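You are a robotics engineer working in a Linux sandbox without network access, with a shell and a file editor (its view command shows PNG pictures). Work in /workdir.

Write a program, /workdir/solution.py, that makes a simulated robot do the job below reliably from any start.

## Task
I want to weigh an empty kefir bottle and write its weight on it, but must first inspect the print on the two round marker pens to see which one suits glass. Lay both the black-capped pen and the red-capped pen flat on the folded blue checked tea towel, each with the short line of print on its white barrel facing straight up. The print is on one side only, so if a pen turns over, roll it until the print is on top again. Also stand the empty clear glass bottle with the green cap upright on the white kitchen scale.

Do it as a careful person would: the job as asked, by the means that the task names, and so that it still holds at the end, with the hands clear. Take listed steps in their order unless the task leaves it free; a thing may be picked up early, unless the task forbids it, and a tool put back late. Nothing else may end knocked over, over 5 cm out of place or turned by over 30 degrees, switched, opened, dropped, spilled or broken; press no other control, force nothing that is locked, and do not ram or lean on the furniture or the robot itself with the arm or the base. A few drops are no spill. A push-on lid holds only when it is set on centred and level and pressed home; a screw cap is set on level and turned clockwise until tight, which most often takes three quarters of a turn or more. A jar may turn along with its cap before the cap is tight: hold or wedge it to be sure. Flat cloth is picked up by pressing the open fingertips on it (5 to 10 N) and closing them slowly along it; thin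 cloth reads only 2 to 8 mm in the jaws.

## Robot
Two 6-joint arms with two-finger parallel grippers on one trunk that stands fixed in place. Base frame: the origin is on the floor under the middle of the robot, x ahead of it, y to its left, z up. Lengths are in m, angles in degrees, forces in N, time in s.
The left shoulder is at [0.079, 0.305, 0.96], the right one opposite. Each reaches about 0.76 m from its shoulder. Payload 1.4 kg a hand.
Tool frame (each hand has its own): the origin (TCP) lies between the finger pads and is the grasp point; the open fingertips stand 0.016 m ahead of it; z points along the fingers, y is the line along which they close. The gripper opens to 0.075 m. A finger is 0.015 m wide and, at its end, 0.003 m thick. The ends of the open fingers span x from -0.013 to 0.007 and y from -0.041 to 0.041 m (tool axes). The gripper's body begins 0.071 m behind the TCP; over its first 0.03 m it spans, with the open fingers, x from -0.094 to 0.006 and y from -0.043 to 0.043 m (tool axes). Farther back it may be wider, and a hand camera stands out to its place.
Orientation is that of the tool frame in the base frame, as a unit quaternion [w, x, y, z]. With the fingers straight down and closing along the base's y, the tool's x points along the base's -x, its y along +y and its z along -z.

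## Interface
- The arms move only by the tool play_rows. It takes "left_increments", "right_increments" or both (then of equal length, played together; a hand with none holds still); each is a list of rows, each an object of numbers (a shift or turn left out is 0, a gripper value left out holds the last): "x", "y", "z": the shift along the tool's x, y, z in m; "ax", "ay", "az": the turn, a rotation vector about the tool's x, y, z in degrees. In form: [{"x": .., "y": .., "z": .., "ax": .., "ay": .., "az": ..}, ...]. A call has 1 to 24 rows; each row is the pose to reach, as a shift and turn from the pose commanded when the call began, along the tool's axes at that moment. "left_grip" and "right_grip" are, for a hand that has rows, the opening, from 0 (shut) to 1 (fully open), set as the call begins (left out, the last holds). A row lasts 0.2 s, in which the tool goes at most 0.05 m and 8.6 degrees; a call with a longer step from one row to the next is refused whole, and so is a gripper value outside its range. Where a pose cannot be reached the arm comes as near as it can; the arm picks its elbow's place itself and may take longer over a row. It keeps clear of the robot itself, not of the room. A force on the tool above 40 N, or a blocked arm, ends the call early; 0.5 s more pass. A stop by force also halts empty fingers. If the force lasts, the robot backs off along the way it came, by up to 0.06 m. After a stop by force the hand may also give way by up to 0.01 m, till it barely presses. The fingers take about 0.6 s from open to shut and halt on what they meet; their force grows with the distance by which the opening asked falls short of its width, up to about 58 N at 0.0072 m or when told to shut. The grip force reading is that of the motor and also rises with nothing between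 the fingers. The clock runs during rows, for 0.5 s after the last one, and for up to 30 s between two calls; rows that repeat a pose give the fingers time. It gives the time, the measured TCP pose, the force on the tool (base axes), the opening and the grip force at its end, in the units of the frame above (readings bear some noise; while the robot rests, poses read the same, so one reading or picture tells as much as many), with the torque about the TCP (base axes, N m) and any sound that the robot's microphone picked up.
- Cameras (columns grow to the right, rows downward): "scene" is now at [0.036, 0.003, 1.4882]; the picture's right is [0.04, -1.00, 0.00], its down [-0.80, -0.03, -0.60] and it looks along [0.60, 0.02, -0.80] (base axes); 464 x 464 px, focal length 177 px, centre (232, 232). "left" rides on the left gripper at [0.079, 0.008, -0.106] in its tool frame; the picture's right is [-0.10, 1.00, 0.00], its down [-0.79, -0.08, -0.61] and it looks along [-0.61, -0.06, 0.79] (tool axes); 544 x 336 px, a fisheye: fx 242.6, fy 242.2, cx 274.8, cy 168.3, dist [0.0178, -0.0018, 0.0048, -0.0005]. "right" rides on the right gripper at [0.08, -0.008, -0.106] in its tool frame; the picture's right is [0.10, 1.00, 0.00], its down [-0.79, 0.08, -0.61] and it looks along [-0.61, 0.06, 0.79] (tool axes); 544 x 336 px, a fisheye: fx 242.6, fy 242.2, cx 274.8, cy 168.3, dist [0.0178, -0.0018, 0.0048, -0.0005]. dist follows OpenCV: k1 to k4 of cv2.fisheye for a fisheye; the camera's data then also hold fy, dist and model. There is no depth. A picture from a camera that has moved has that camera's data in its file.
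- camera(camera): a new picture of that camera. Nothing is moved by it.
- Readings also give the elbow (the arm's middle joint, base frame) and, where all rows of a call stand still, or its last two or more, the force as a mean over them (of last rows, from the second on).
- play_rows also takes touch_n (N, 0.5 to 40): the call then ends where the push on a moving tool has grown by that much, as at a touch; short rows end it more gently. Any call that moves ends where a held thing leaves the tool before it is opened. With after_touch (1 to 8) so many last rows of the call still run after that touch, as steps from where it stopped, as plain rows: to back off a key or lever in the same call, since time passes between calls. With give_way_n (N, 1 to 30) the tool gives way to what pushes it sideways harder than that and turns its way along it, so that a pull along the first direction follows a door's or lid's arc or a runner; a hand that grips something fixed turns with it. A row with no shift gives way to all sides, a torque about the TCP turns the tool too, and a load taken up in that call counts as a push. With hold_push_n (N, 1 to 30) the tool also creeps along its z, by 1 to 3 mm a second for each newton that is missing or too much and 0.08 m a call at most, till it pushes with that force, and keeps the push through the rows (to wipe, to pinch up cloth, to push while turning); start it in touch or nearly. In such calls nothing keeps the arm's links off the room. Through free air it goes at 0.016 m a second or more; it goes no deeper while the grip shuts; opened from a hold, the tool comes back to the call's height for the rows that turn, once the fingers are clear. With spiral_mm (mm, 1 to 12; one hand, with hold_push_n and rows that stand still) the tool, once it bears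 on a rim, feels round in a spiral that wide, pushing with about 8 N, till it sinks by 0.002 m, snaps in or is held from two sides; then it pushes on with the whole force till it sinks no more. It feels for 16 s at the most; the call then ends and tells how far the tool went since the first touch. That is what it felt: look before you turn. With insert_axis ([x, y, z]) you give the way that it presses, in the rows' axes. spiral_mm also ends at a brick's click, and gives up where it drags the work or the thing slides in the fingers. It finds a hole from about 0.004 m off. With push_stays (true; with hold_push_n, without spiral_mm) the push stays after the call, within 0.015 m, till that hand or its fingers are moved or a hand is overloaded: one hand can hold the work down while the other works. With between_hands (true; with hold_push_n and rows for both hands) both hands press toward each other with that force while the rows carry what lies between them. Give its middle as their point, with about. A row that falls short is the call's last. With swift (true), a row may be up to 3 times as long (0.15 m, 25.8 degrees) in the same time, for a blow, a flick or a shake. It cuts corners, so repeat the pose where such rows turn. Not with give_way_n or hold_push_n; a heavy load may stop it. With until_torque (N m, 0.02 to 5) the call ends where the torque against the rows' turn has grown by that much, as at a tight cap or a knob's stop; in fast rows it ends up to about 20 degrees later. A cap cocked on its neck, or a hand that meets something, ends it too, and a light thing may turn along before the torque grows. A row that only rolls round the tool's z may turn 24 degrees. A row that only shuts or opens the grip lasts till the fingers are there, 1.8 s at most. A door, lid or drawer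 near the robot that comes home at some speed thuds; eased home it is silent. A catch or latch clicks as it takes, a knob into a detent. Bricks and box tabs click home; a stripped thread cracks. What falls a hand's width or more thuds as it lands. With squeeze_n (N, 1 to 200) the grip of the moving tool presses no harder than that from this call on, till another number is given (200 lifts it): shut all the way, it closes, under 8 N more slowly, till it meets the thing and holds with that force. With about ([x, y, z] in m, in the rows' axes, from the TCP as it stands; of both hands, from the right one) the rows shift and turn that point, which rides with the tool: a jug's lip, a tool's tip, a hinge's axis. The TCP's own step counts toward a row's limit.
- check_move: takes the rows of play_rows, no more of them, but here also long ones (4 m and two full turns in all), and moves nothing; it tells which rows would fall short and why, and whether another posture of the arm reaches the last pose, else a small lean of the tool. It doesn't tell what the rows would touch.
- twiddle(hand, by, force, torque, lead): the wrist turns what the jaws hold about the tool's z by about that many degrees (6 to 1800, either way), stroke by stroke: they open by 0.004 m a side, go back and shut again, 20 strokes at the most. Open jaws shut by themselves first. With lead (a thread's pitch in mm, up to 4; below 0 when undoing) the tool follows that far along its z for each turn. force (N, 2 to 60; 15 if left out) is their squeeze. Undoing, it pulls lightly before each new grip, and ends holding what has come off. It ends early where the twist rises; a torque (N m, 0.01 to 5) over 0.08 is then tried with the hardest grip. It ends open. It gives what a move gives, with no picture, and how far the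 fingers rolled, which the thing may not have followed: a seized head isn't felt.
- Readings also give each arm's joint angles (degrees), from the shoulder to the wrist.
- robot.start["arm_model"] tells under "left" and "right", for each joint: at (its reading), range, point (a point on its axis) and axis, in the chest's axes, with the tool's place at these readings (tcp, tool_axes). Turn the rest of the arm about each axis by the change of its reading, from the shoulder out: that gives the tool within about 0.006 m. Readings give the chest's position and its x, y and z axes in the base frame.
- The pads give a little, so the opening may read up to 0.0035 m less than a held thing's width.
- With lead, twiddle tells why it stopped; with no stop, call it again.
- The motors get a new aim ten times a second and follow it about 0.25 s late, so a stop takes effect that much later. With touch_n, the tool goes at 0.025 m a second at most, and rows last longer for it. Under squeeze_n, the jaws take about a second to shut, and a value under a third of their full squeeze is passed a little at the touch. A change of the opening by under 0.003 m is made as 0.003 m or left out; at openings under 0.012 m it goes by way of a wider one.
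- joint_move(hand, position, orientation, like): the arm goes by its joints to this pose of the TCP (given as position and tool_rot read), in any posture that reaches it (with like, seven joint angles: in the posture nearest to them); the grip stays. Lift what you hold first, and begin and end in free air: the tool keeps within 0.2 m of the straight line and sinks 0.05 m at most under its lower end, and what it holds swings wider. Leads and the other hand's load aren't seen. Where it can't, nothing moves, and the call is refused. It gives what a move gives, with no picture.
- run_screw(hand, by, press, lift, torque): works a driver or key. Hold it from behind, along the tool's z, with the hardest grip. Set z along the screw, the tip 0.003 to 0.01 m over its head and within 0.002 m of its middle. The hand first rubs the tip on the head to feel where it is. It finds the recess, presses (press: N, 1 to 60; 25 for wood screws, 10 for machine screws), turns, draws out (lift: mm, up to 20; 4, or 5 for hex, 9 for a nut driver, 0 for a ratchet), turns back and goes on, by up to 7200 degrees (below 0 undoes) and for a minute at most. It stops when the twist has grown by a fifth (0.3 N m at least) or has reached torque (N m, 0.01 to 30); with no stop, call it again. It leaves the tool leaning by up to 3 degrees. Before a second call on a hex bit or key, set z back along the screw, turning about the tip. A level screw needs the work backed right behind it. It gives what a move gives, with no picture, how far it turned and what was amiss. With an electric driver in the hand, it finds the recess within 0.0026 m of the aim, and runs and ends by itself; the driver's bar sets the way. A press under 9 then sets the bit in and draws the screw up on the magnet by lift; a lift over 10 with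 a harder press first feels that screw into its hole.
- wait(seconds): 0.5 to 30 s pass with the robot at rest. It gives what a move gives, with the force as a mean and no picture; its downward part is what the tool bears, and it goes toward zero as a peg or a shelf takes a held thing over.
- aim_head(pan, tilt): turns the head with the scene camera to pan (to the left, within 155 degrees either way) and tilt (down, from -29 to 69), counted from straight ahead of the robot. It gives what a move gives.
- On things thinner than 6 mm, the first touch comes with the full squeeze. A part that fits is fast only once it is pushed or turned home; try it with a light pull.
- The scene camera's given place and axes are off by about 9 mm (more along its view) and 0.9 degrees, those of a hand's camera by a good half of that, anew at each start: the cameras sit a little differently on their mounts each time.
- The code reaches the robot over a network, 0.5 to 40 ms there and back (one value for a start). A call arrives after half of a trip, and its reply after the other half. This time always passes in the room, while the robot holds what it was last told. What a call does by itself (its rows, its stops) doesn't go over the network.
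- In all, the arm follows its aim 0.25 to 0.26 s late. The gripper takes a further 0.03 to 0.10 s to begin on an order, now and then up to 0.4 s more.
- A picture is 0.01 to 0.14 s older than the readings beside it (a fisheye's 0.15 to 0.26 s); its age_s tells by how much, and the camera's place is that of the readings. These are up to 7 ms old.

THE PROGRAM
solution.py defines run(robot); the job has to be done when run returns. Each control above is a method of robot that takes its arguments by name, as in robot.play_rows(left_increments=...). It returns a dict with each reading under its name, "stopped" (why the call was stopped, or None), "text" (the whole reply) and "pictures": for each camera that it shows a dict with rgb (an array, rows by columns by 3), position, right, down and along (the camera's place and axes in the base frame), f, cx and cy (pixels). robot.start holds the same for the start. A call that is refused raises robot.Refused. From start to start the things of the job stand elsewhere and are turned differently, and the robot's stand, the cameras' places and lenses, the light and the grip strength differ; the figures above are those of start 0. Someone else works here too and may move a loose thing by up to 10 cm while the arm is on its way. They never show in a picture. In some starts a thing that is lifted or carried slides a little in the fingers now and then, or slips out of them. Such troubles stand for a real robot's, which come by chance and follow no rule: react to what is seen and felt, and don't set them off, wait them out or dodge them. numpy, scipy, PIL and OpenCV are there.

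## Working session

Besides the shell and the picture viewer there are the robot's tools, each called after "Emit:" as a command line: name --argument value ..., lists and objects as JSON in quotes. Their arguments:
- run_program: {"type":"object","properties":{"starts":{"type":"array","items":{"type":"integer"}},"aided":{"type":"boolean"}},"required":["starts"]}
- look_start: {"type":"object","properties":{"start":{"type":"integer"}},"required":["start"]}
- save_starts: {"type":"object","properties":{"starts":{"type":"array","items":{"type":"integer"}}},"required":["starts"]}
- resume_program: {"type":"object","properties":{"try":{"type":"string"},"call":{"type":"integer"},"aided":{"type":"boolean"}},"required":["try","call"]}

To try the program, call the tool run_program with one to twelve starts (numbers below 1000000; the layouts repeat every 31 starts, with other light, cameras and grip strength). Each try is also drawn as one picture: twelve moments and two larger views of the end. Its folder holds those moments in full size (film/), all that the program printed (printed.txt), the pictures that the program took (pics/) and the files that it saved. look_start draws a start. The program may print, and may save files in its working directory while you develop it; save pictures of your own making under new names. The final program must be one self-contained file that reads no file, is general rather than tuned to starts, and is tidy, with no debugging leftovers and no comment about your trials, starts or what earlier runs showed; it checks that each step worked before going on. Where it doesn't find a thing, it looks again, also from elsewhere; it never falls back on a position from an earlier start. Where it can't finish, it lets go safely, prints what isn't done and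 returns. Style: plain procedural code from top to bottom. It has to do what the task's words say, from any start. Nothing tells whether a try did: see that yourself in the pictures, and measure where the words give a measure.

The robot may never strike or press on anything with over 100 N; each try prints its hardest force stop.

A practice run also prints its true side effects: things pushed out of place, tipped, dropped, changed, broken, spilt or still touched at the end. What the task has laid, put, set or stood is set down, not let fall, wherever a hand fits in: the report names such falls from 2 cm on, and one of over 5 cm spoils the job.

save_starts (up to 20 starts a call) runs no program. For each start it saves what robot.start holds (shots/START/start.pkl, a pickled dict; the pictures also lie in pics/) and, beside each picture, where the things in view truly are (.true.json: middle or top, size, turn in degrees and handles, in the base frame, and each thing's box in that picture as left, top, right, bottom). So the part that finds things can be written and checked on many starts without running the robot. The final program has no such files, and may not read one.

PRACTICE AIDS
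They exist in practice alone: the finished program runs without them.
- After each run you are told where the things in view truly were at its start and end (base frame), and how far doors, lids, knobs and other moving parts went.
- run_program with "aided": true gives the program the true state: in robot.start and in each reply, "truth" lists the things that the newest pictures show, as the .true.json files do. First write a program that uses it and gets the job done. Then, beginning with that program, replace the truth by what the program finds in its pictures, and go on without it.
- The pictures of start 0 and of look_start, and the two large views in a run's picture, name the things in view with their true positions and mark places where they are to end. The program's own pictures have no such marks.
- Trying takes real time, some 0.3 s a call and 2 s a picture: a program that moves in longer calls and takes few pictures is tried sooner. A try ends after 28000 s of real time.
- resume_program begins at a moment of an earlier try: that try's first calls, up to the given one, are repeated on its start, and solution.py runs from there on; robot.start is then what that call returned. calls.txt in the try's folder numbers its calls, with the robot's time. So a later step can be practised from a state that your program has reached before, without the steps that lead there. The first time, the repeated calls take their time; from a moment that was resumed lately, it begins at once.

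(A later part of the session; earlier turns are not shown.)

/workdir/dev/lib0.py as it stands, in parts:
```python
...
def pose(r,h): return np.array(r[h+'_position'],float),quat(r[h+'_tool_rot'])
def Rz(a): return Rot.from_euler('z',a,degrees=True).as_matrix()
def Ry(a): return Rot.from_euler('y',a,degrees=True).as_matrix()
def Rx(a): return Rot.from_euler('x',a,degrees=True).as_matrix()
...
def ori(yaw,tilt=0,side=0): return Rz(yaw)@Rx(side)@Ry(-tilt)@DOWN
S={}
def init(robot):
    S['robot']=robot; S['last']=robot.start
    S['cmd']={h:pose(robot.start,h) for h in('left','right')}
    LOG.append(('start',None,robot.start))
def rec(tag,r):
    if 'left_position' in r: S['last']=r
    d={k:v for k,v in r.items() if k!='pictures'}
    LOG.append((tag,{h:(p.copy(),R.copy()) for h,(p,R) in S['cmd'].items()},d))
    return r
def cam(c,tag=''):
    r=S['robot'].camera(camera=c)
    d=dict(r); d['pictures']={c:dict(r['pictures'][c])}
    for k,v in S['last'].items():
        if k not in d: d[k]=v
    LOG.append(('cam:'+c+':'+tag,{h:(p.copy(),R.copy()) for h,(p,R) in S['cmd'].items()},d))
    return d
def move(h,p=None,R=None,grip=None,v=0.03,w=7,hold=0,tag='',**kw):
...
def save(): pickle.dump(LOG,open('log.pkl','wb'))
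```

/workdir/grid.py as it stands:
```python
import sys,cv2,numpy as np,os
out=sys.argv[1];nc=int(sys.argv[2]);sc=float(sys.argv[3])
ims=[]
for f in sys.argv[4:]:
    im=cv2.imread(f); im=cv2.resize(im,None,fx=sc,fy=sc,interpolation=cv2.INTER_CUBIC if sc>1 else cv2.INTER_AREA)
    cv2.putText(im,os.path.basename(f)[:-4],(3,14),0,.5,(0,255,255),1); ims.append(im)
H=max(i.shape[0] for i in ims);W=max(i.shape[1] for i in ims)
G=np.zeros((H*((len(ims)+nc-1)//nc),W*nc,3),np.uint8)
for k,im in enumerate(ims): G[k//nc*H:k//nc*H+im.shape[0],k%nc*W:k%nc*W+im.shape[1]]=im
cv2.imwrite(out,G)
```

View /workdir/v/g.png

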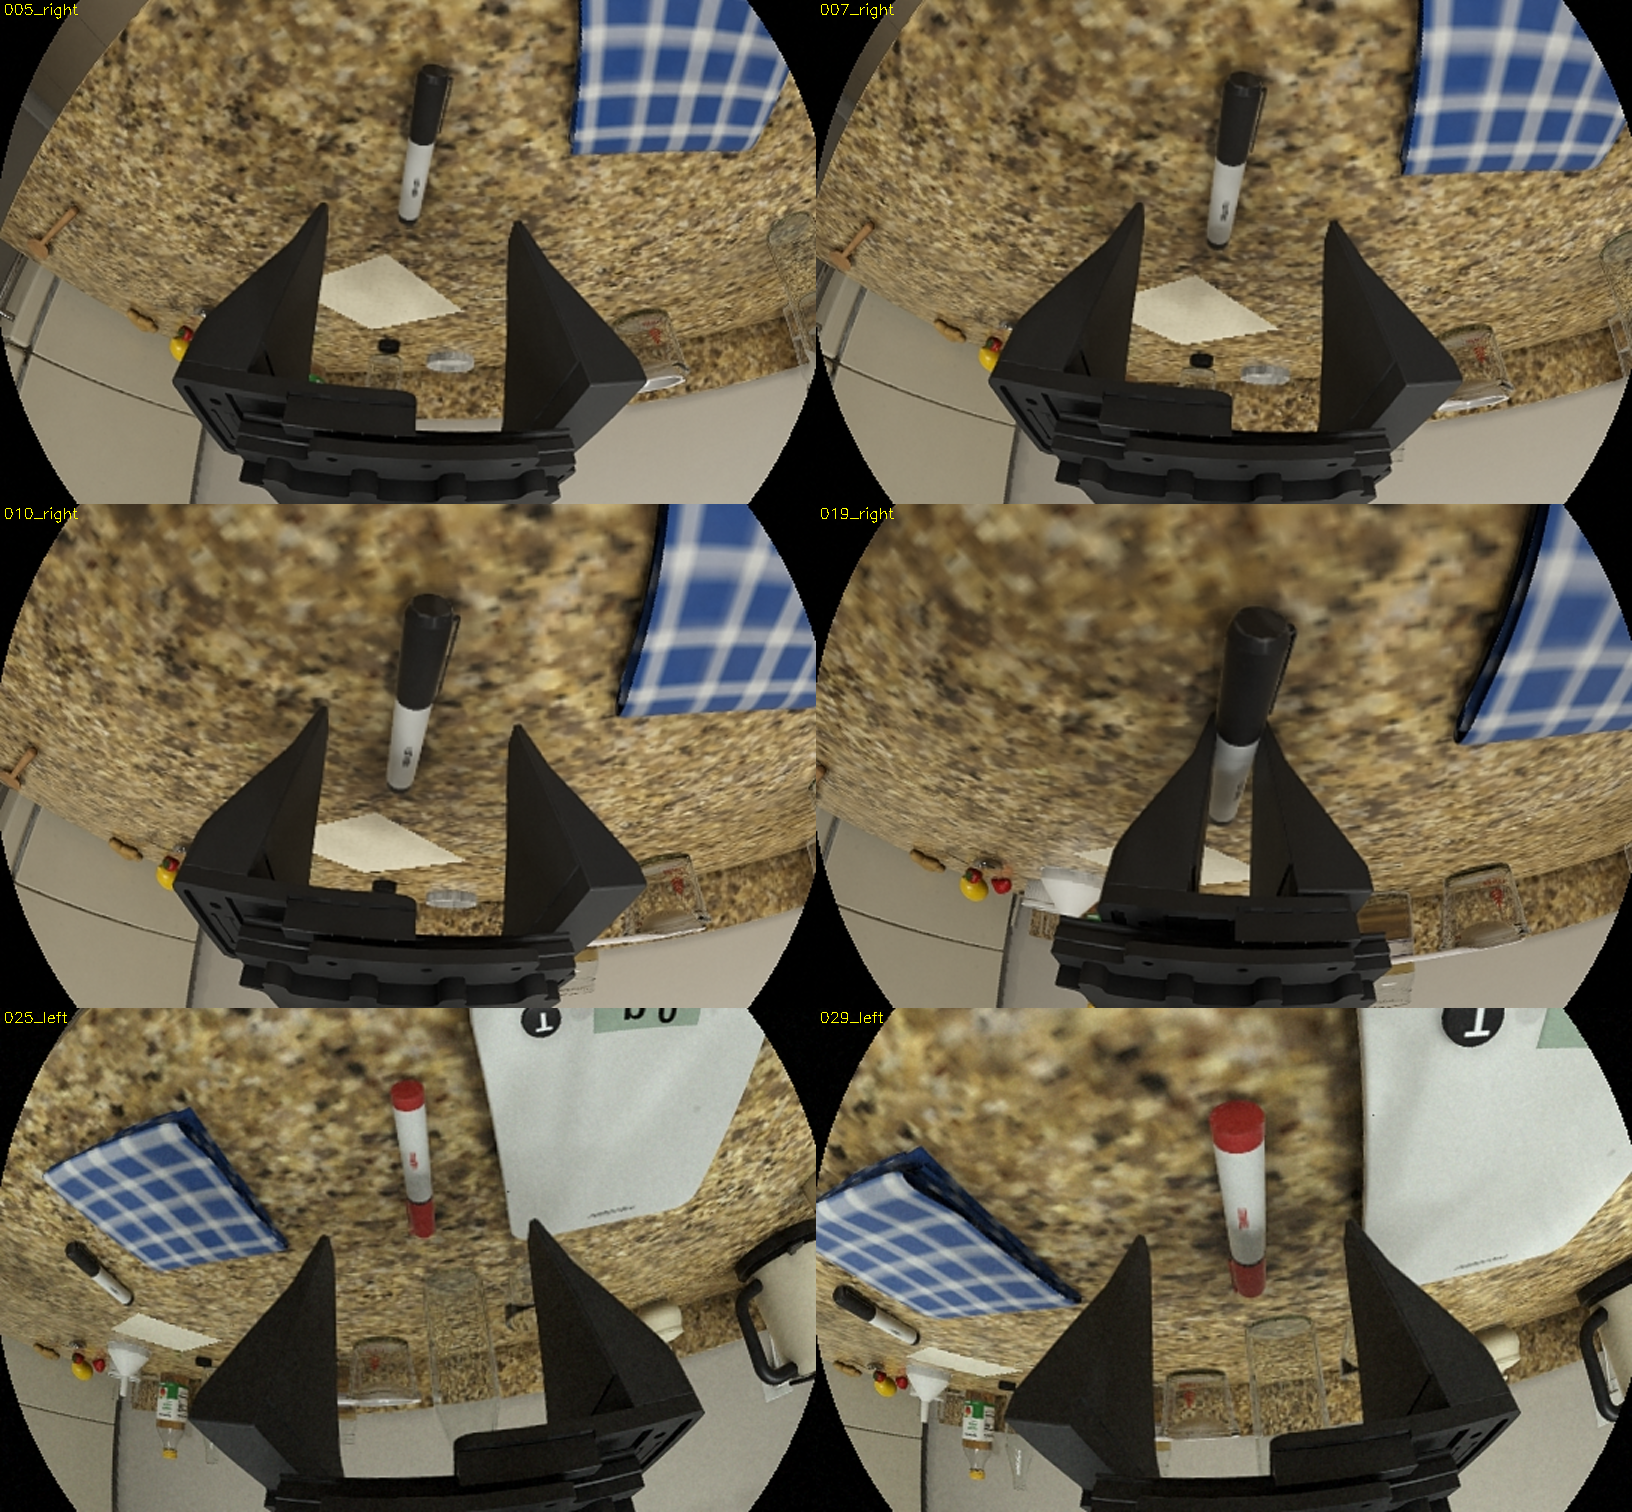

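```bash
cd /workdir; cat > dev/kin.py <<'E'
UPPER, FORE, WRIST, SHOULDER_OUT = 0.264, 0.2522, 0.074, 0.02
TOOL_OFFSET = np.array([0.044, 0.0, 0.1665])
ELBOW_ZERO = 13.75
BASE = {'left': np.array([0.06, 0.3, 0.96]), 'right': np.array([0.06, -0.3, 0.96])}
def ik(h, p, R):
    w = p - R @ TOOL_OFFSET - BASE[h]
    a = np.arctan2(w[1], w[0])
    u = np.array([np.cos(a), np.sin(a), 0]); n = np.array([-u[1], u[0], 0])
    z = R[:, 2]
    pitch = np.arctan2(z @ u, z[2]) % (2*np.pi)
    b = np.arcsin(np.clip(z @ n, -1, 1))
    x0 = np.cos(pitch)*u - np.sin(pitch)*np.array([0, 0, 1.])
    roll = np.arctan2(np.cross(x0, R[:, 0]) @ z, x0 @ R[:, 0])
    r = w @ u - SHOULDER_OUT - WRIST*np.sin(pitch); hgt = w[2] - WRIST*np.cos(pitch)
    d = np.hypot(r, hgt)
    c = (d*d - UPPER**2 - FORE**2)/(2*UPPER*FORE)
    bend = np.arccos(np.clip(c, -1, 1))
    s = np.arctan2(r, hgt) - np.arctan2(FORE*np.sin(bend), UPPER + FORE*np.cos(bend))
    q = np.degrees([a, s, bend, pitch - s - bend, b, roll])
    q[2] += ELBOW_ZERO; q[3] -= ELBOW_ZERO
    return q, d
E
cat > t1.py <<'E'
exec(open('dev/lib0.py').read());exec(open('dev/kin.py').read())
L=pickle.load(open('runs/003_start0/log.pkl','rb'))
for t,c,r in L[:30:3]:
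    for h in('left','right'):
        print(h,ik(h,*pose(r,h))[0].round(1),r[h+'_joint angles'])
for s in (3,7,13,20):
    r=pickle.load(open(f'shots/{s}/start.pkl','rb'))
    for h in('left','right'):
        print(h,ik(h,*pose(r,h))[0].round(1),r[h+'_joint angles'],r['arm_model'][h]['point'][0],r[h+'_tool_rot'])
print([x for x in L[15][2]['truth'] if 'pen' in x['name']] if isinstance(L[15][2]['truth'],list) else L[15][2]['truth'])
for t,c,r in L:
    print(t,[(x['centre'],x['yaw'],x['tilt']) for x in r['truth'] if 'pen' in x['name']])
import glob
for s in range(0,40,4):
    r=pickle.load(open(f'shots/{s}/start.pkl','rb'))
    print([(r['pictures'][h]['f'],r['pictures'][h]['fy'],r['pictures'][h]['cx'],r['pictures'][h]['cy'],r['pictures'][h]['dist'],(pose(r,h)[1].T@(r['pictures'][h]['position']-pose(r,h)[0])).round(4)) for h in('left','right')])
E
python3 t1.py; python3 grid.py v/g.png 3 1 shots/{1,2,3,7,9,13}/pics/000_left.png shots/{1,2,3,7,9,13}/pics/000_right.png
```

```text
left [ 15.6   7.3 118.9  53.7  -0.3  16. ] [-15.5, 7.3, 0.0, 119.0, 53.6, 89.8, -16.0]
right [-15.5   7.3 119.1  53.4  -0.2 -15.9] [-15.4, 7.3, 0.0, 119.1, 53.3, 90.2, -16.0]
left [15.6  2.6 89.6 87.7 -0.3 15.9] [-15.6, 2.7, 0.0, 89.6, 87.7, 89.8, -15.9]
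right [-15.6   2.5  89.8  87.6  -0.2 -16. ] [-15.6, 2.5, 0.0, 89.9, 87.6, 90.2, -16.0]
left [15.6  2.6 89.6 87.7 -0.3 16. ] [-15.6, 2.7, 0.0, 89.6, 87.7, 89.8, -15.9]
right [  4.9  27.1  67.4  68.2 -11.3  33.3] [4.9, 27.0, 0.0, 67.6, 68.1, 101.4, 33.3]
left [15.6  2.7 89.6 87.7 -0.3 16. ] [-15.6, 2.7, 0.0, 89.6, 87.7, 89.8, -15.9]
right [  3.8  29.1  73.3  60.1 -11.2  32.4] [3.8, 29.2, 0.0, 73.2, 60.1, 101.3, 32.4]
left [15.6  2.7 89.5 87.7 -0.3 16. ] [-15.6, 2.7, 0.0, 89.6, 87.7, 89.8, -15.9]
right [  2.8  31.5  75.9  54.8 -10.2  30.9] [2.7, 31.5, 0.0, 76.0, 54.7, 100.1, 30.8]
left [15.6  2.7 89.5 87.7 -0.3 16. ] [-15.6, 2.7, 0.0, 89.6, 87.7, 89.8, -15.9]
right [ 2.8 31.3 76.4 53.7 -9.9 30.7] [2.7, 31.3, 0.0, 76.4, 53.6, 99.9, 30.8]
left [15.7  2.7 89.5 87.8 -0.3 16. ] [-15.6, 2.7, 0.0, 89.5, 87.7, 89.8, -15.9]
right [  5.6  27.5  61.6  75.3 -11.3  33.8] [5.5, 27.5, 0.0, 61.6, 75.3, 101.2, 33.7]
left [-27.9  28.6  60.2  67.    6.6 -14.4] [27.9, 28.6, 0.0, 60.2, 67.0, 96.7, 14.4]
right [-19.    7.9  84.   87.7  -0.3 -19.1] [-19.0, 7.9, 0.0, 84.2, 87.6, 90.2, -19.1]
left [-27.   34.6  66.3  53.9   6.6 -13.9] [27.0, 34.6, 0.0, 66.3, 53.9, 96.6, 13.8]
right [-19.    7.9  84.   87.7  -0.3 -19. ] [-19.0, 7.9, 0.0, 84.2, 87.6, 90.2, -19.1]
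left [-26.8  37.5  67.   50.3   6.5 -13.5] [26.8, 37.5, 0.0, 67.0, 50.3, 96.5, 13.6]
right [-19.    7.9  84.1  87.6  -0.2 -19.1] [-19.0, 7.9, 0.0, 84.2, 87.6, 90.2, -19.1]
left [ -0.2   7.9 118.3  53.7  -0.5   0.2] [0.2, 7.9, 0.0, 118.3, 53.7, 89.6, -0.3] [0.06, 0.3, -0.0409] [0.001, 0.004, 1.0, -0.004]
right [-43.1  27.2  92.2  60.   -0.6 -42.9] [-43.1, 27.2, 0.0, 92.3, 59.9, 90.5, -43.0] [0.06, -0.3, -0.0409] [0.0, 0.002, 1.0, -0.007]
left [ 0.3  4.8 87.3 87.5 -0.3  0.4] [-0.2, 4.8, 0.0, 87.4, 87.5, 89.7, -0.3] [0.06, 0.3, -0.0409] [0.003, 0.001, 1.0, -0.003]
right [-36.2   1.5  90.7  87.8  -0.3 -35.8] [-36.2, 1.4, 0.0, 90.8, 87.7, 90.3, -35.8] [0.06, -0.3, -0.0409] [-0.001, 0.003, 1.0, -0.002]
left [-1.160e+01  6.800e+00  1.177e+02  5.600e+01 -1.000e-01 -1.090e+01] [11.6, 6.9, 0.0, 117.7, 56.0, 89.8, 10.9] [0.06, 0.3, -0.0409] [-0.005, 0.006, 1.0, 0.0]
right [-15.2   6.9 118.6  53.8   0.2 -15.8] [-15.3, 6.9, 0.0, 118.6, 53.7, 89.8, -15.8] [0.06, -0.3, -0.0409] [0.007, -0.005, 1.0, 0.0]
left [-0.3  4.9 87.4 88.1 -0.7  0.3] [0.3, 4.9, 0.0, 87.5, 88.1, 89.3, -0.3] [0.06, 0.3, -0.0409] [-0.004, 0.005, 1.0, -0.006]
right [-36.2   1.3  90.8  87.5   0.3 -35.9] [-36.2, 1.3, 0.0, 90.8, 87.6, 89.8, -35.9] [0.06, -0.3, -0.0409] [0.004, 0.003, 1.0, 0.0]
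[{'name': 'marker pen', 'centre': [0.52, -0.295, 0.919], 'size': [0.135, 0.02, 0.018], 'yaw': 150.0, 'tilt': 0, 'foot_top_z': [0.91, 0.928]}, {'name': 'marker pen', 'centre': [0.527, 0.081, 0.919], 'size': [0.135, 0.02, 0.018], 'yaw': -12.0, 'tilt': 0, 'foot_top_z': [0.91, 0.928]}]
start [([0.52, -0.295, 0.919], 150.0, 0), ([0.527, 0.081, 0.919], -12.0, 0)]
move:left:lift [([0.52, -0.295, 0.919], 150.0, 0), ([0.527, 0.081, 0.919], -12.0, 0)]
move:right:lift [([0.52, -0.295, 0.919], 150.0, 0), ([0.527, 0.081, 0.919], -12.0, 0)]
cam:scene: [([0.52, -0.295, 0.919], 150.0, 0), ([0.527, 0.081, 0.919], -12.0, 0)]
move:right:hov [([0.52, -0.295, 0.919], 150.0, 0), ([0.527, 0.081, 0.919], -12.0, 0)]
cam:right: [([0.52, -0.295, 0.919], 150.0, 0), ([0.527, 0.081, 0.919], -12.0, 0)]
move:right:hov [([0.52, -0.295, 0.919], 150.0, 0), ([0.527, 0.081, 0.919], -12.0, 0)]
cam:right: [([0.52, -0.295, 0.919], 150.0, 0), ([0.527, 0.081, 0.919], -12.0, 0)]
move:right:hov [([0.52, -0.295, 0.919], 150.0, 0), ([0.527, 0.081, 0.919], -12.0, 0)]
cam:right: [([0.52, -0.295, 0.919], 150.0, 0), ([0.527, 0.081, 0.919], -12.0, 0)]
move:right:hov [([0.52, -0.295, 0.919], 150.0, 0), ([0.527, 0.081, 0.919], -12.0, 0)]
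cam:right: [([0.52, -0.295, 0.919], 150.0, 0), ([0.527, 0.081, 0.919], -12.0, 0)]
move:right:hov [([0.52, -0.295, 0.919], 150.0, 0), ([0.527, 0.081, 0.919], -12.0, 0)]
cam:right: [([0.52, -0.295, 0.919], 150.0, 0), ([0.527, 0.081, 0.919], -12.0, 0)]
move:right: [([0.52, -0.295, 0.919], 150.0, 0), ([0.527, 0.081, 0.919], -12.0, 0)]
cam:right: [([0.52, -0.295, 0.919], 150.0, 0), ([0.527, 0.081, 0.919], -12.0, 0)]
move:right: [([0.523, -0.289, 0.919], 152.0, 28), ([0.527, 0.081, 0.919], -12.0, 0)]
cam:right: [([0.523, -0.289, 0.919], 152.0, 28), ([0.527, 0.081, 0.919], -12.0, 0)]
move:right: [([0.524, -0.288, 0.918], 152.0, 36), ([0.527, 0.081, 0.919], -12.0, 0)]
move:right: [([0.524, -0.288, 0.918], 152.0, 36), ([0.527, 0.081, 0.919], -12.0, 0)]
move:left:hov [([0.524, -0.288, 0.918], 152.0, 36), ([0.527, 0.081, 0.919], -12.0, 0)]
cam:left: [([0.524, -0.288, 0.918], 152.0, 36), ([0.527, 0.081, 0.919], -12.0, 0)]
move:left:hov [([0.524, -0.288, 0.918], 152.0, 36), ([0.527, 0.081, 0.919], -12.0, 0)]
cam:left: [([0.524, -0.288, 0.918], 152.0, 36), ([0.527, 0.081, 0.919], -12.0, 0)]
move:left:hov [([0.524, -0.288, 0.918], 152.0, 36), ([0.527, 0.081, 0.919], -12.0, 0)]
cam:left: [([0.524, -0.288, 0.918], 152.0, 36), ([0.527, 0.081, 0.919], -12.0, 0)]
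move:left:hov [([0.524, -0.288, 0.918], 152.0, 36), ([0.527, 0.081, 0.919], -12.0, 0)]
cam:left: [([0.524, -0.288, 0.918], 152.0, 36), ([0.527, 0.081, 0.919], -12.0, 0)]
move:left:hov [([0.524, -0.288, 0.918], 152.0, 36), ([0.527, 0.081, 0.919], -12.0, 0)]
cam:left: [([0.524, -0.288, 0.918], 152.0, 36), ([0.527, 0.081, 0.919], -12.0, 0)]
cam:scene: [([0.524, -0.288, 0.918], 152.0, 36), ([0.527, 0.081, 0.919], -12.0, 0)]
[(242.6, 242.2, 274.8, 168.3, array([ 0.0178, -0.0018,  0.0048, -0.0005]), array([ 0.0807,  0.0072, -0.1069])), (242.6, 242.2, 274.8, 168.3, array([ 0.0178, -0.0018,  0.0048, -0.0005]), array([ 0.0792, -0.0076, -0.1059]))]
[(242.6, 242.2, 274.8, 168.3, array([ 0.0178, -0.0018,  0.0048, -0.0005]), array([ 0.0787,  0.0073, -0.1068])), (242.6, 242.2, 274.8, 168.3, array([ 0.0178, -0.0018,  0.0048, -0.0005]), array([ 0.0798, -0.0074, -0.1059]))]
[(242.6, 242.2, 274.8, 168.3, array([ 0.0178, -0.0018,  0.0048, -0.0005]), array([ 0.0794,  0.0091, -0.1066])), (242.6, 242.2, 274.8, 168.3, array([ 0.0178, -0.0018,  0.0048, -0.0005]), array([ 0.0815, -0.0084, -0.1039]))]
[(242.6, 242.2, 274.8, 168.3, array([ 0.0178, -0.0018,  0.0048, -0.0005]), array([ 0.0786,  0.0088, -0.1063])), (242.6, 242.2, 274.8, 168.3, array([ 0.0178, -0.0018,  0.0048, -0.0005]), array([ 0.0796, -0.0081, -0.1056]))]
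[(242.6, 242.2, 274.8, 168.3, array([ 0.0178, -0.0018,  0.0048, -0.0005]), array([ 0.0785,  0.0072, -0.1068])), (242.6, 242.2, 274.8, 168.3, array([ 0.0178, -0.0018,  0.0048, -0.0005]), array([ 0.0798, -0.0077, -0.1056]))]
[(242.6, 242.2, 274.8, 168.3, array([ 0.0178, -0.0018,  0.0048, -0.0005]), array([ 0.0803,  0.0079, -0.1067])), (242.6, 242.2, 274.8, 168.3, array([ 0.0178, -0.0018,  0.0048, -0.0005]), array([ 0.0792, -0.008 , -0.106 ]))]
[(242.6, 242.2, 274.8, 168.3, array([ 0.0178, -0.0018,  0.0048, -0.0005]), array([ 0.0789,  0.0089, -0.1065])), (242.6, 242.2, 274.8, 168.3, array([ 0.0178, -0.0018,  0.0048, -0.0005]), array([ 0.0799, -0.0079, -0.1057]))]
[(242.6, 242.2, 274.8, 168.3, array([ 0.0178, -0.0018,  0.0048, -0.0005]), array([ 0.079 ,  0.0087, -0.1069])), (242.6, 242.2, 274.8, 168.3, array([ 0.0178, -0.0018,  0.0048, -0.0005]), array([ 0.0797, -0.0084, -0.1057]))]
[(242.6, 242.2, 274.8, 168.3, array([ 0.0178, -0.0018,  0.0048, -0.0005]), array([ 0.079 ,  0.0075, -0.1072])), (242.6, 242.2, 274.8, 168.3, array([ 0.0178, -0.0018,  0.0048, -0.0005]), array([ 0.0799, -0.0077, -0.106 ]))]
[(242.6, 242.2, 274.8, 168.3, array([ 0.0178, -0.0018,  0.0048, -0.0005]), array([ 0.0784,  0.0073, -0.1069])), (242.6, 242.2, 274.8, 168.3, array([ 0.0178, -0.0018,  0.0048, -0.0005]), array([ 0.0799, -0.0079, -0.1059]))]
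```

View /workdir/v/g.png

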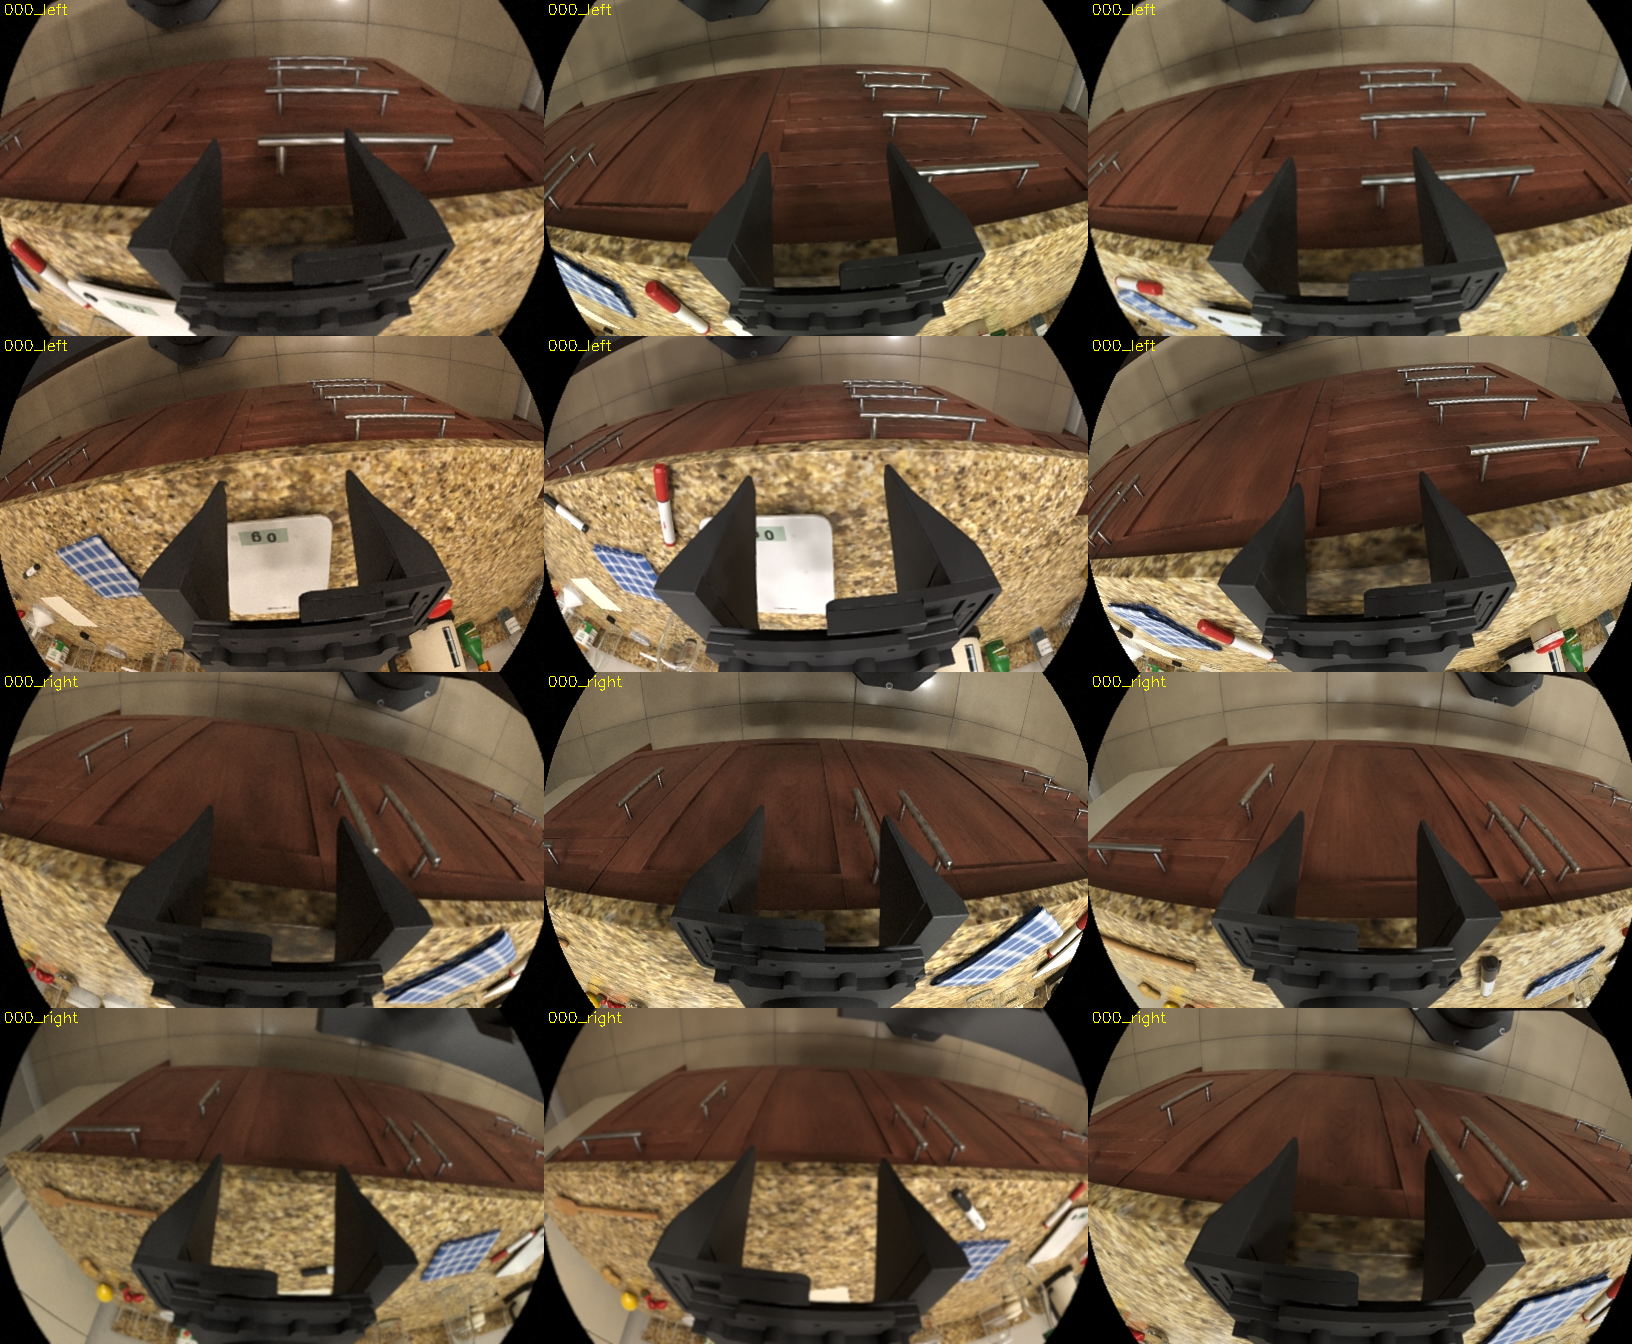

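```bash
cd /workdir; cat > t2.py <<'E'
exec(open('dev/lib0.py').read());exec(open('dev/kin.py').read())
from scipy.optimize import least_squares
def mk(p):
    return dict(p,R=np.array([p['right'],p['down'],p['along']]).T,c=np.array(p['position']))
def proj(v,P):
    q=(np.asarray(P)-v['c'])@v['R']
    if 'dist' in v:
        r=np.hypot(q[...,0],q[...,1])+1e-12; t=np.arctan2(r,q[...,2]);k=v['dist'];t2=t*t
        s=t*(1+t2*(k[0]+t2*(k[1]+t2*(k[2]+t2*k[3]))))/r
    else: s=1/np.maximum(q[...,2],1e-6)
    return np.stack([v['cx']+v['f']*s*q[...,0],v['cy']+v.get('fy',v['f'])*s*q[...,1]],-1)
RES=0.002
X,Y=np.meshgrid(np.arange(0.3,0.9,RES),np.arange(-0.7,0.6,RES),indexing='ij')
G=np.stack([X,Y,X*0+0.91],-1)
def ortho(v,ss=1):
    uv=proj(v,G).astype(np.float32)
    im=v['rgb'].astype(np.float32)
    b=cv2.GaussianBlur(im,(0,0),1.0 if 'dist' not in v else 3)
    ok=((b[...,0]-b[...,2])/(b[...,0]+10)>0.2)&(b[...,1]/(b[...,0]+1)>0.65)
    ok=cv2.erode(ok.astype(np.uint8),np.ones((3,3)))
    g=np.log(im[...,:2].mean(-1)+20)
    if ss>1:
        uv2=cv2.resize(uv,None,fx=ss,fy=ss)
        o=cv2.resize(cv2.remap(g,uv2,None,cv2.INTER_LINEAR),uv.shape[1::-1],interpolation=cv2.INTER_AREA)
    else: o=cv2.remap(g,uv,None,cv2.INTER_CUBIC)
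    m=cv2.remap(ok,uv,None,cv2.INTER_NEAREST).astype(np.float32)
    return o,m
def band(o,m,s):
    f=lambda s:cv2.GaussianBlur(o*m,(0,0),s)/(cv2.GaussianBlur(m,(0,0),s)+1e-4)
    return (f(s)-f(5))*m
def register(v,ref):
    v=dict(v)
    for rad in(16,5,3):
        o,m=ortho(v,3); d=np.linalg.norm(G-v['c'],axis=-1); m*=((v['c'][2]-0.91)/d>0.3)
        b=band(o,m,1.2);h=12;P=[];U=[]
        for i in range(h+rad,b.shape[0]-h-rad,8):
            for j in range(h+rad,b.shape[1]-h-rad,8):
                if m[i-h:i+h+1,j-h:j+h+1].mean()<0.75: continue
                c=cv2.matchTemplate(ref[i-h-rad:i+h+rad+1,j-h-rad:j+h+rad+1],b[i-h:i+h+1,j-h:j+h+1],cv2.TM_CCORR_NORMED)
                a,e=np.unravel_index(c.argmax(),c.shape)
                if c.max()<0.45 or min(a,e)==0 or max(a,e)==2*rad: continue
                da=.5*(c[a-1,e]-c[a+1,e])/(c[a-1,e]-2*c[a,e]+c[a+1,e]);de=.5*(c[a,e-1]-c[a,e+1])/(c[a,e-1]-2*c[a,e]+c[a,e+1])
                P.append(np.r_[G[i,j]+RES*np.array([a+da-rad,e+de-rad,0]),c.max()]);U.append((G[i,j]-v['c'])@v['R'])
        P=np.array(P);U=np.array(U)
        if len(P)<8: return None,0,0,0
        def res(x):
            d=U@(Rot.from_rotvec(x[3:]).as_matrix()@v['R']).T;c=v['c']+x[:3]
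            return ((c+d*((0.91-c[2])/d[:,2])[:,None]-P[:,:3])[:,:2]).ravel()*1e3
        s=least_squares(res,np.zeros(6),loss='soft_l1',f_scale=1);s=least_squares(res,s.x,loss='cauchy',f_scale=0.7)
        v['c']=v['c']+s.x[:3];v['R']=Rot.from_rotvec(s.x[3:]).as_matrix()@v['R']
    return v,len(P),np.median(np.abs(s.fun)),np.median(P[:,3])
if __name__=='__main__':
  import sys
  L=pickle.load(open(sys.argv[1]+'/log.pkl','rb'));ref=None
  for t,c,r in L:
    if not t.startswith('cam'): continue
    h=t.split(':')[1];v=mk(r['pictures'][h])
    if h=='scene':
        if ref is None: ref=band(*ortho(v),0.5)
        continue
    t0=time.time();w,n,e,cc=register(v,ref)
    if w is None: print(h,'fail');continue
    p,R=pose(r,h);dR=w['R']@v['R'].T
    print(h,ik(h,p,R)[0].round(0),'n',n,'res %.2f ncc %.2f'%(e,cc),'dcam',((w['c']-v['c'])*1e3).round(1),'dtcp',((w['c']+dR@(p-v['c'])-p)*1e3).round(1),'rot',Rot.from_matrix(dR).as_rotvec(degrees=True).round(2),'%.1fs'%(time.time()-t0))
E
python3 t2.py runs/003_start0
```

```text
right [  6.  26.  61.  76. -11.  34.] n 636 res 0.38 ncc 0.88 dcam [-11.4  -2.8   0.1] dtcp [-11.5  -2.   -0.5] rot [-1.57  1.14  1.6 ] 0.6s
right [  5.  27.  67.  68. -11.  33.] n 467 res 0.34 ncc 0.88 dcam [-12.5  -1.2   0.4] dtcp [-12.3   0.1  -0.3] rot [-1.54  1.11  1.84] 0.5s
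right [  4.  29.  73.  60. -11.  32.] n 265 res 0.29 ncc 0.86 dcam [-12.6  -1.3   0.5] dtcp [-12.5  -0.1  -0.1] rot [-1.55  1.11  1.81] 0.3s
right [  3.  31.  76.  55. -11.  32.] n 153 res 0.29 ncc 0.78 dcam [-12.8  -1.1   1.3] dtcp [-12.7   0.2   0.6] rot [-1.5   1.15  1.8 ] 0.3s
right [  3.  32.  76.  55. -10.  31.] n 153 res 0.30 ncc 0.78 dcam [-13.3  -0.7   1.9] dtcp [-13.1   0.8   1.1] rot [-1.46  1.09  1.89] 0.2s
right [  3.  31.  76.  54. -10.  31.] n 153 res 0.22 ncc 0.85 dcam [-13.3  -1.1   1.6] dtcp [-13.    0.5   1. ] rot [-1.48  1.    1.89] 0.3s
right [  3.  31.  76.  53. -10.  31.] n 173 res 0.22 ncc 0.90 dcam [-13.2  -1.    1.8] dtcp [-12.9   0.6   1.1] rot [-1.42  1.03  1.88] 0.2s
left [-28.  29.  60.  67.   7. -14.] n 552 res 0.29 ncc 0.90 dcam [ -1.6  -9.7 -10.3] dtcp [ -2.   -8.3 -11.7] rot [ 2.    0.11 -0.37] 0.5s
left [-28.  31.  64.  60.   7. -14.] n 248 res 0.27 ncc 0.86 dcam [ -2.7 -10.9  -9.7] dtcp [ -3.2  -9.9 -11.1] rot [ 1.99  0.16 -0.61] 0.3s
left [-27.  35.  66.  54.   7. -14.] n 99 res 0.26 ncc 0.82 dcam [ -2.3 -11.2 -10.4] dtcp [ -2.6 -10.2 -11.5] rot [ 1.98  0.01 -0.55] 0.2s
left [-27.  37.  67.  50.   7. -14.] n 55 res 0.25 ncc 0.70 dcam [ -2.5 -10.   -8.9] dtcp [ -3.1  -8.8 -10.8] rot [ 2.16  0.36 -0.52] 0.2s
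left [-26.  39.  58.  57.   6. -13.] n 103 res 0.26 ncc 0.78 dcam [ -2.8 -11.5  -9.9] dtcp [ -3.2 -10.2 -11.1] rot [ 2.01  0.07 -0.47] 0.2s
```

```bash
cd /workdir; cat >> dev/kin.py <<'E'
def fk(h,q):
    a,s,e,w,b,roll=q
    u=Rz(a)[:,0]
    d=lambda t:np.sin(np.radians(t))*u+np.array([0,0,np.cos(np.radians(t))])
    W=BASE[h]+SHOULDER_OUT*u+UPPER*d(s)+FORE*d(s+e-ELBOW_ZERO)+WRIST*d(s+e+w)
    R=Rz(a)@Ry(s+e+w)@Rx(-b)@Rz(roll)
    return W+R@TOOL_OFFSET,R
E
cat > dev/e2.py <<'E'
def run(robot):
    init(robot)
    try:
        for h,s in(('left',1),('right',-1)):
            p,R=S['cmd'][h]
            move(h,[p[0]-0.005,p[1],1.0],tag='lift')
            move(h,[0.30,s*0.45,1.06],ori(s*32,20),tag='park')
        cam('scene')
        for h,s in(('left',1),('right',-1)):
            move(h,[0.48,s*0.46,1.0],ori(s*15,15),hold=1,tag='cal')
            for g in (1,0.5,0.25,0):
                move(h,grip=g,hold=2);cam(h,'cal')
            move(h,grip=1)
        h='right'
        q=ik(h,*S['cmd'][h])[0]
        for d in [0.2]*6+[-0.2]*12+[0.2]*10:
            q=q+d
            move(h,*fk(h,q),tag='step')
        for i in range(3): rec('wait',robot.wait(seconds=2))
        move('left',[0.44,0.04,1.0],ori(0,15),grip=0)
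        move('right',[0.43,-0.06,1.04],ori(75,30),hold=1);cam('right','side')
        move('right',[0.43,-0.10,1.12],ori(75,45),hold=1);cam('right','side')
        move('left',grip=1,hold=2);cam('right','side');cam('left','side')
        cam('scene')
    finally: save()
E
cat dev/lib0.py dev/kin.py dev/e2.py > solution.py; python3 -c "
exec(open('solution.py').read())
for h,p,R in [('left',[0.44,0.04,1.0],ori(0,15)),('right',[0.43,-0.06,1.04],ori(75,30)),('right',[0.43,-0.10,1.12],ori(75,45)),('left',[0.3,.45,1.06],ori(32,20)),('left',[0.48,.46,1.0],ori(15,15)),('right',[0.3,-.57,1.0],ori(0,0))]:
    q,d=ik(h,np.array(p),R);print(q.round(1),d,fk(h,q)[0],abs(fk(h,q)[1]-R).max())
"
```

```text
[-34.4  47.9  30.7  89.    8.4 -33.5] 0.5105665894794763 [0.44 0.04 1.  ] 4.996003610813204e-16
[ 28.7  27.6  57.4  73.2  21.2 -42.2] 0.4791938672903613 [ 0.43 -0.06  1.04] 2.220446049250313e-16
[ 18.5  20.5  53.2  77.4  36.1 -46.9] 0.48598151368758286 [ 0.43 -0.1   1.12] 5.726829112915587e-16
[32.  -3.9 89.7 74.2 -0.   0. ] 0.40699452924283364 [0.3  0.45 1.06] 2.7755575615628914e-16
[20.9 40.6 43.9 80.6 -1.5  5.7] 0.49842584326733325 [0.48 0.46 1.  ] 7.771561172376096e-16
[-43.6  28.1  64.8  87.1   0.  -43.6] 0.46579154261601746 [ 0.3  -0.57  1.  ] 2.220446049250313e-16
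```

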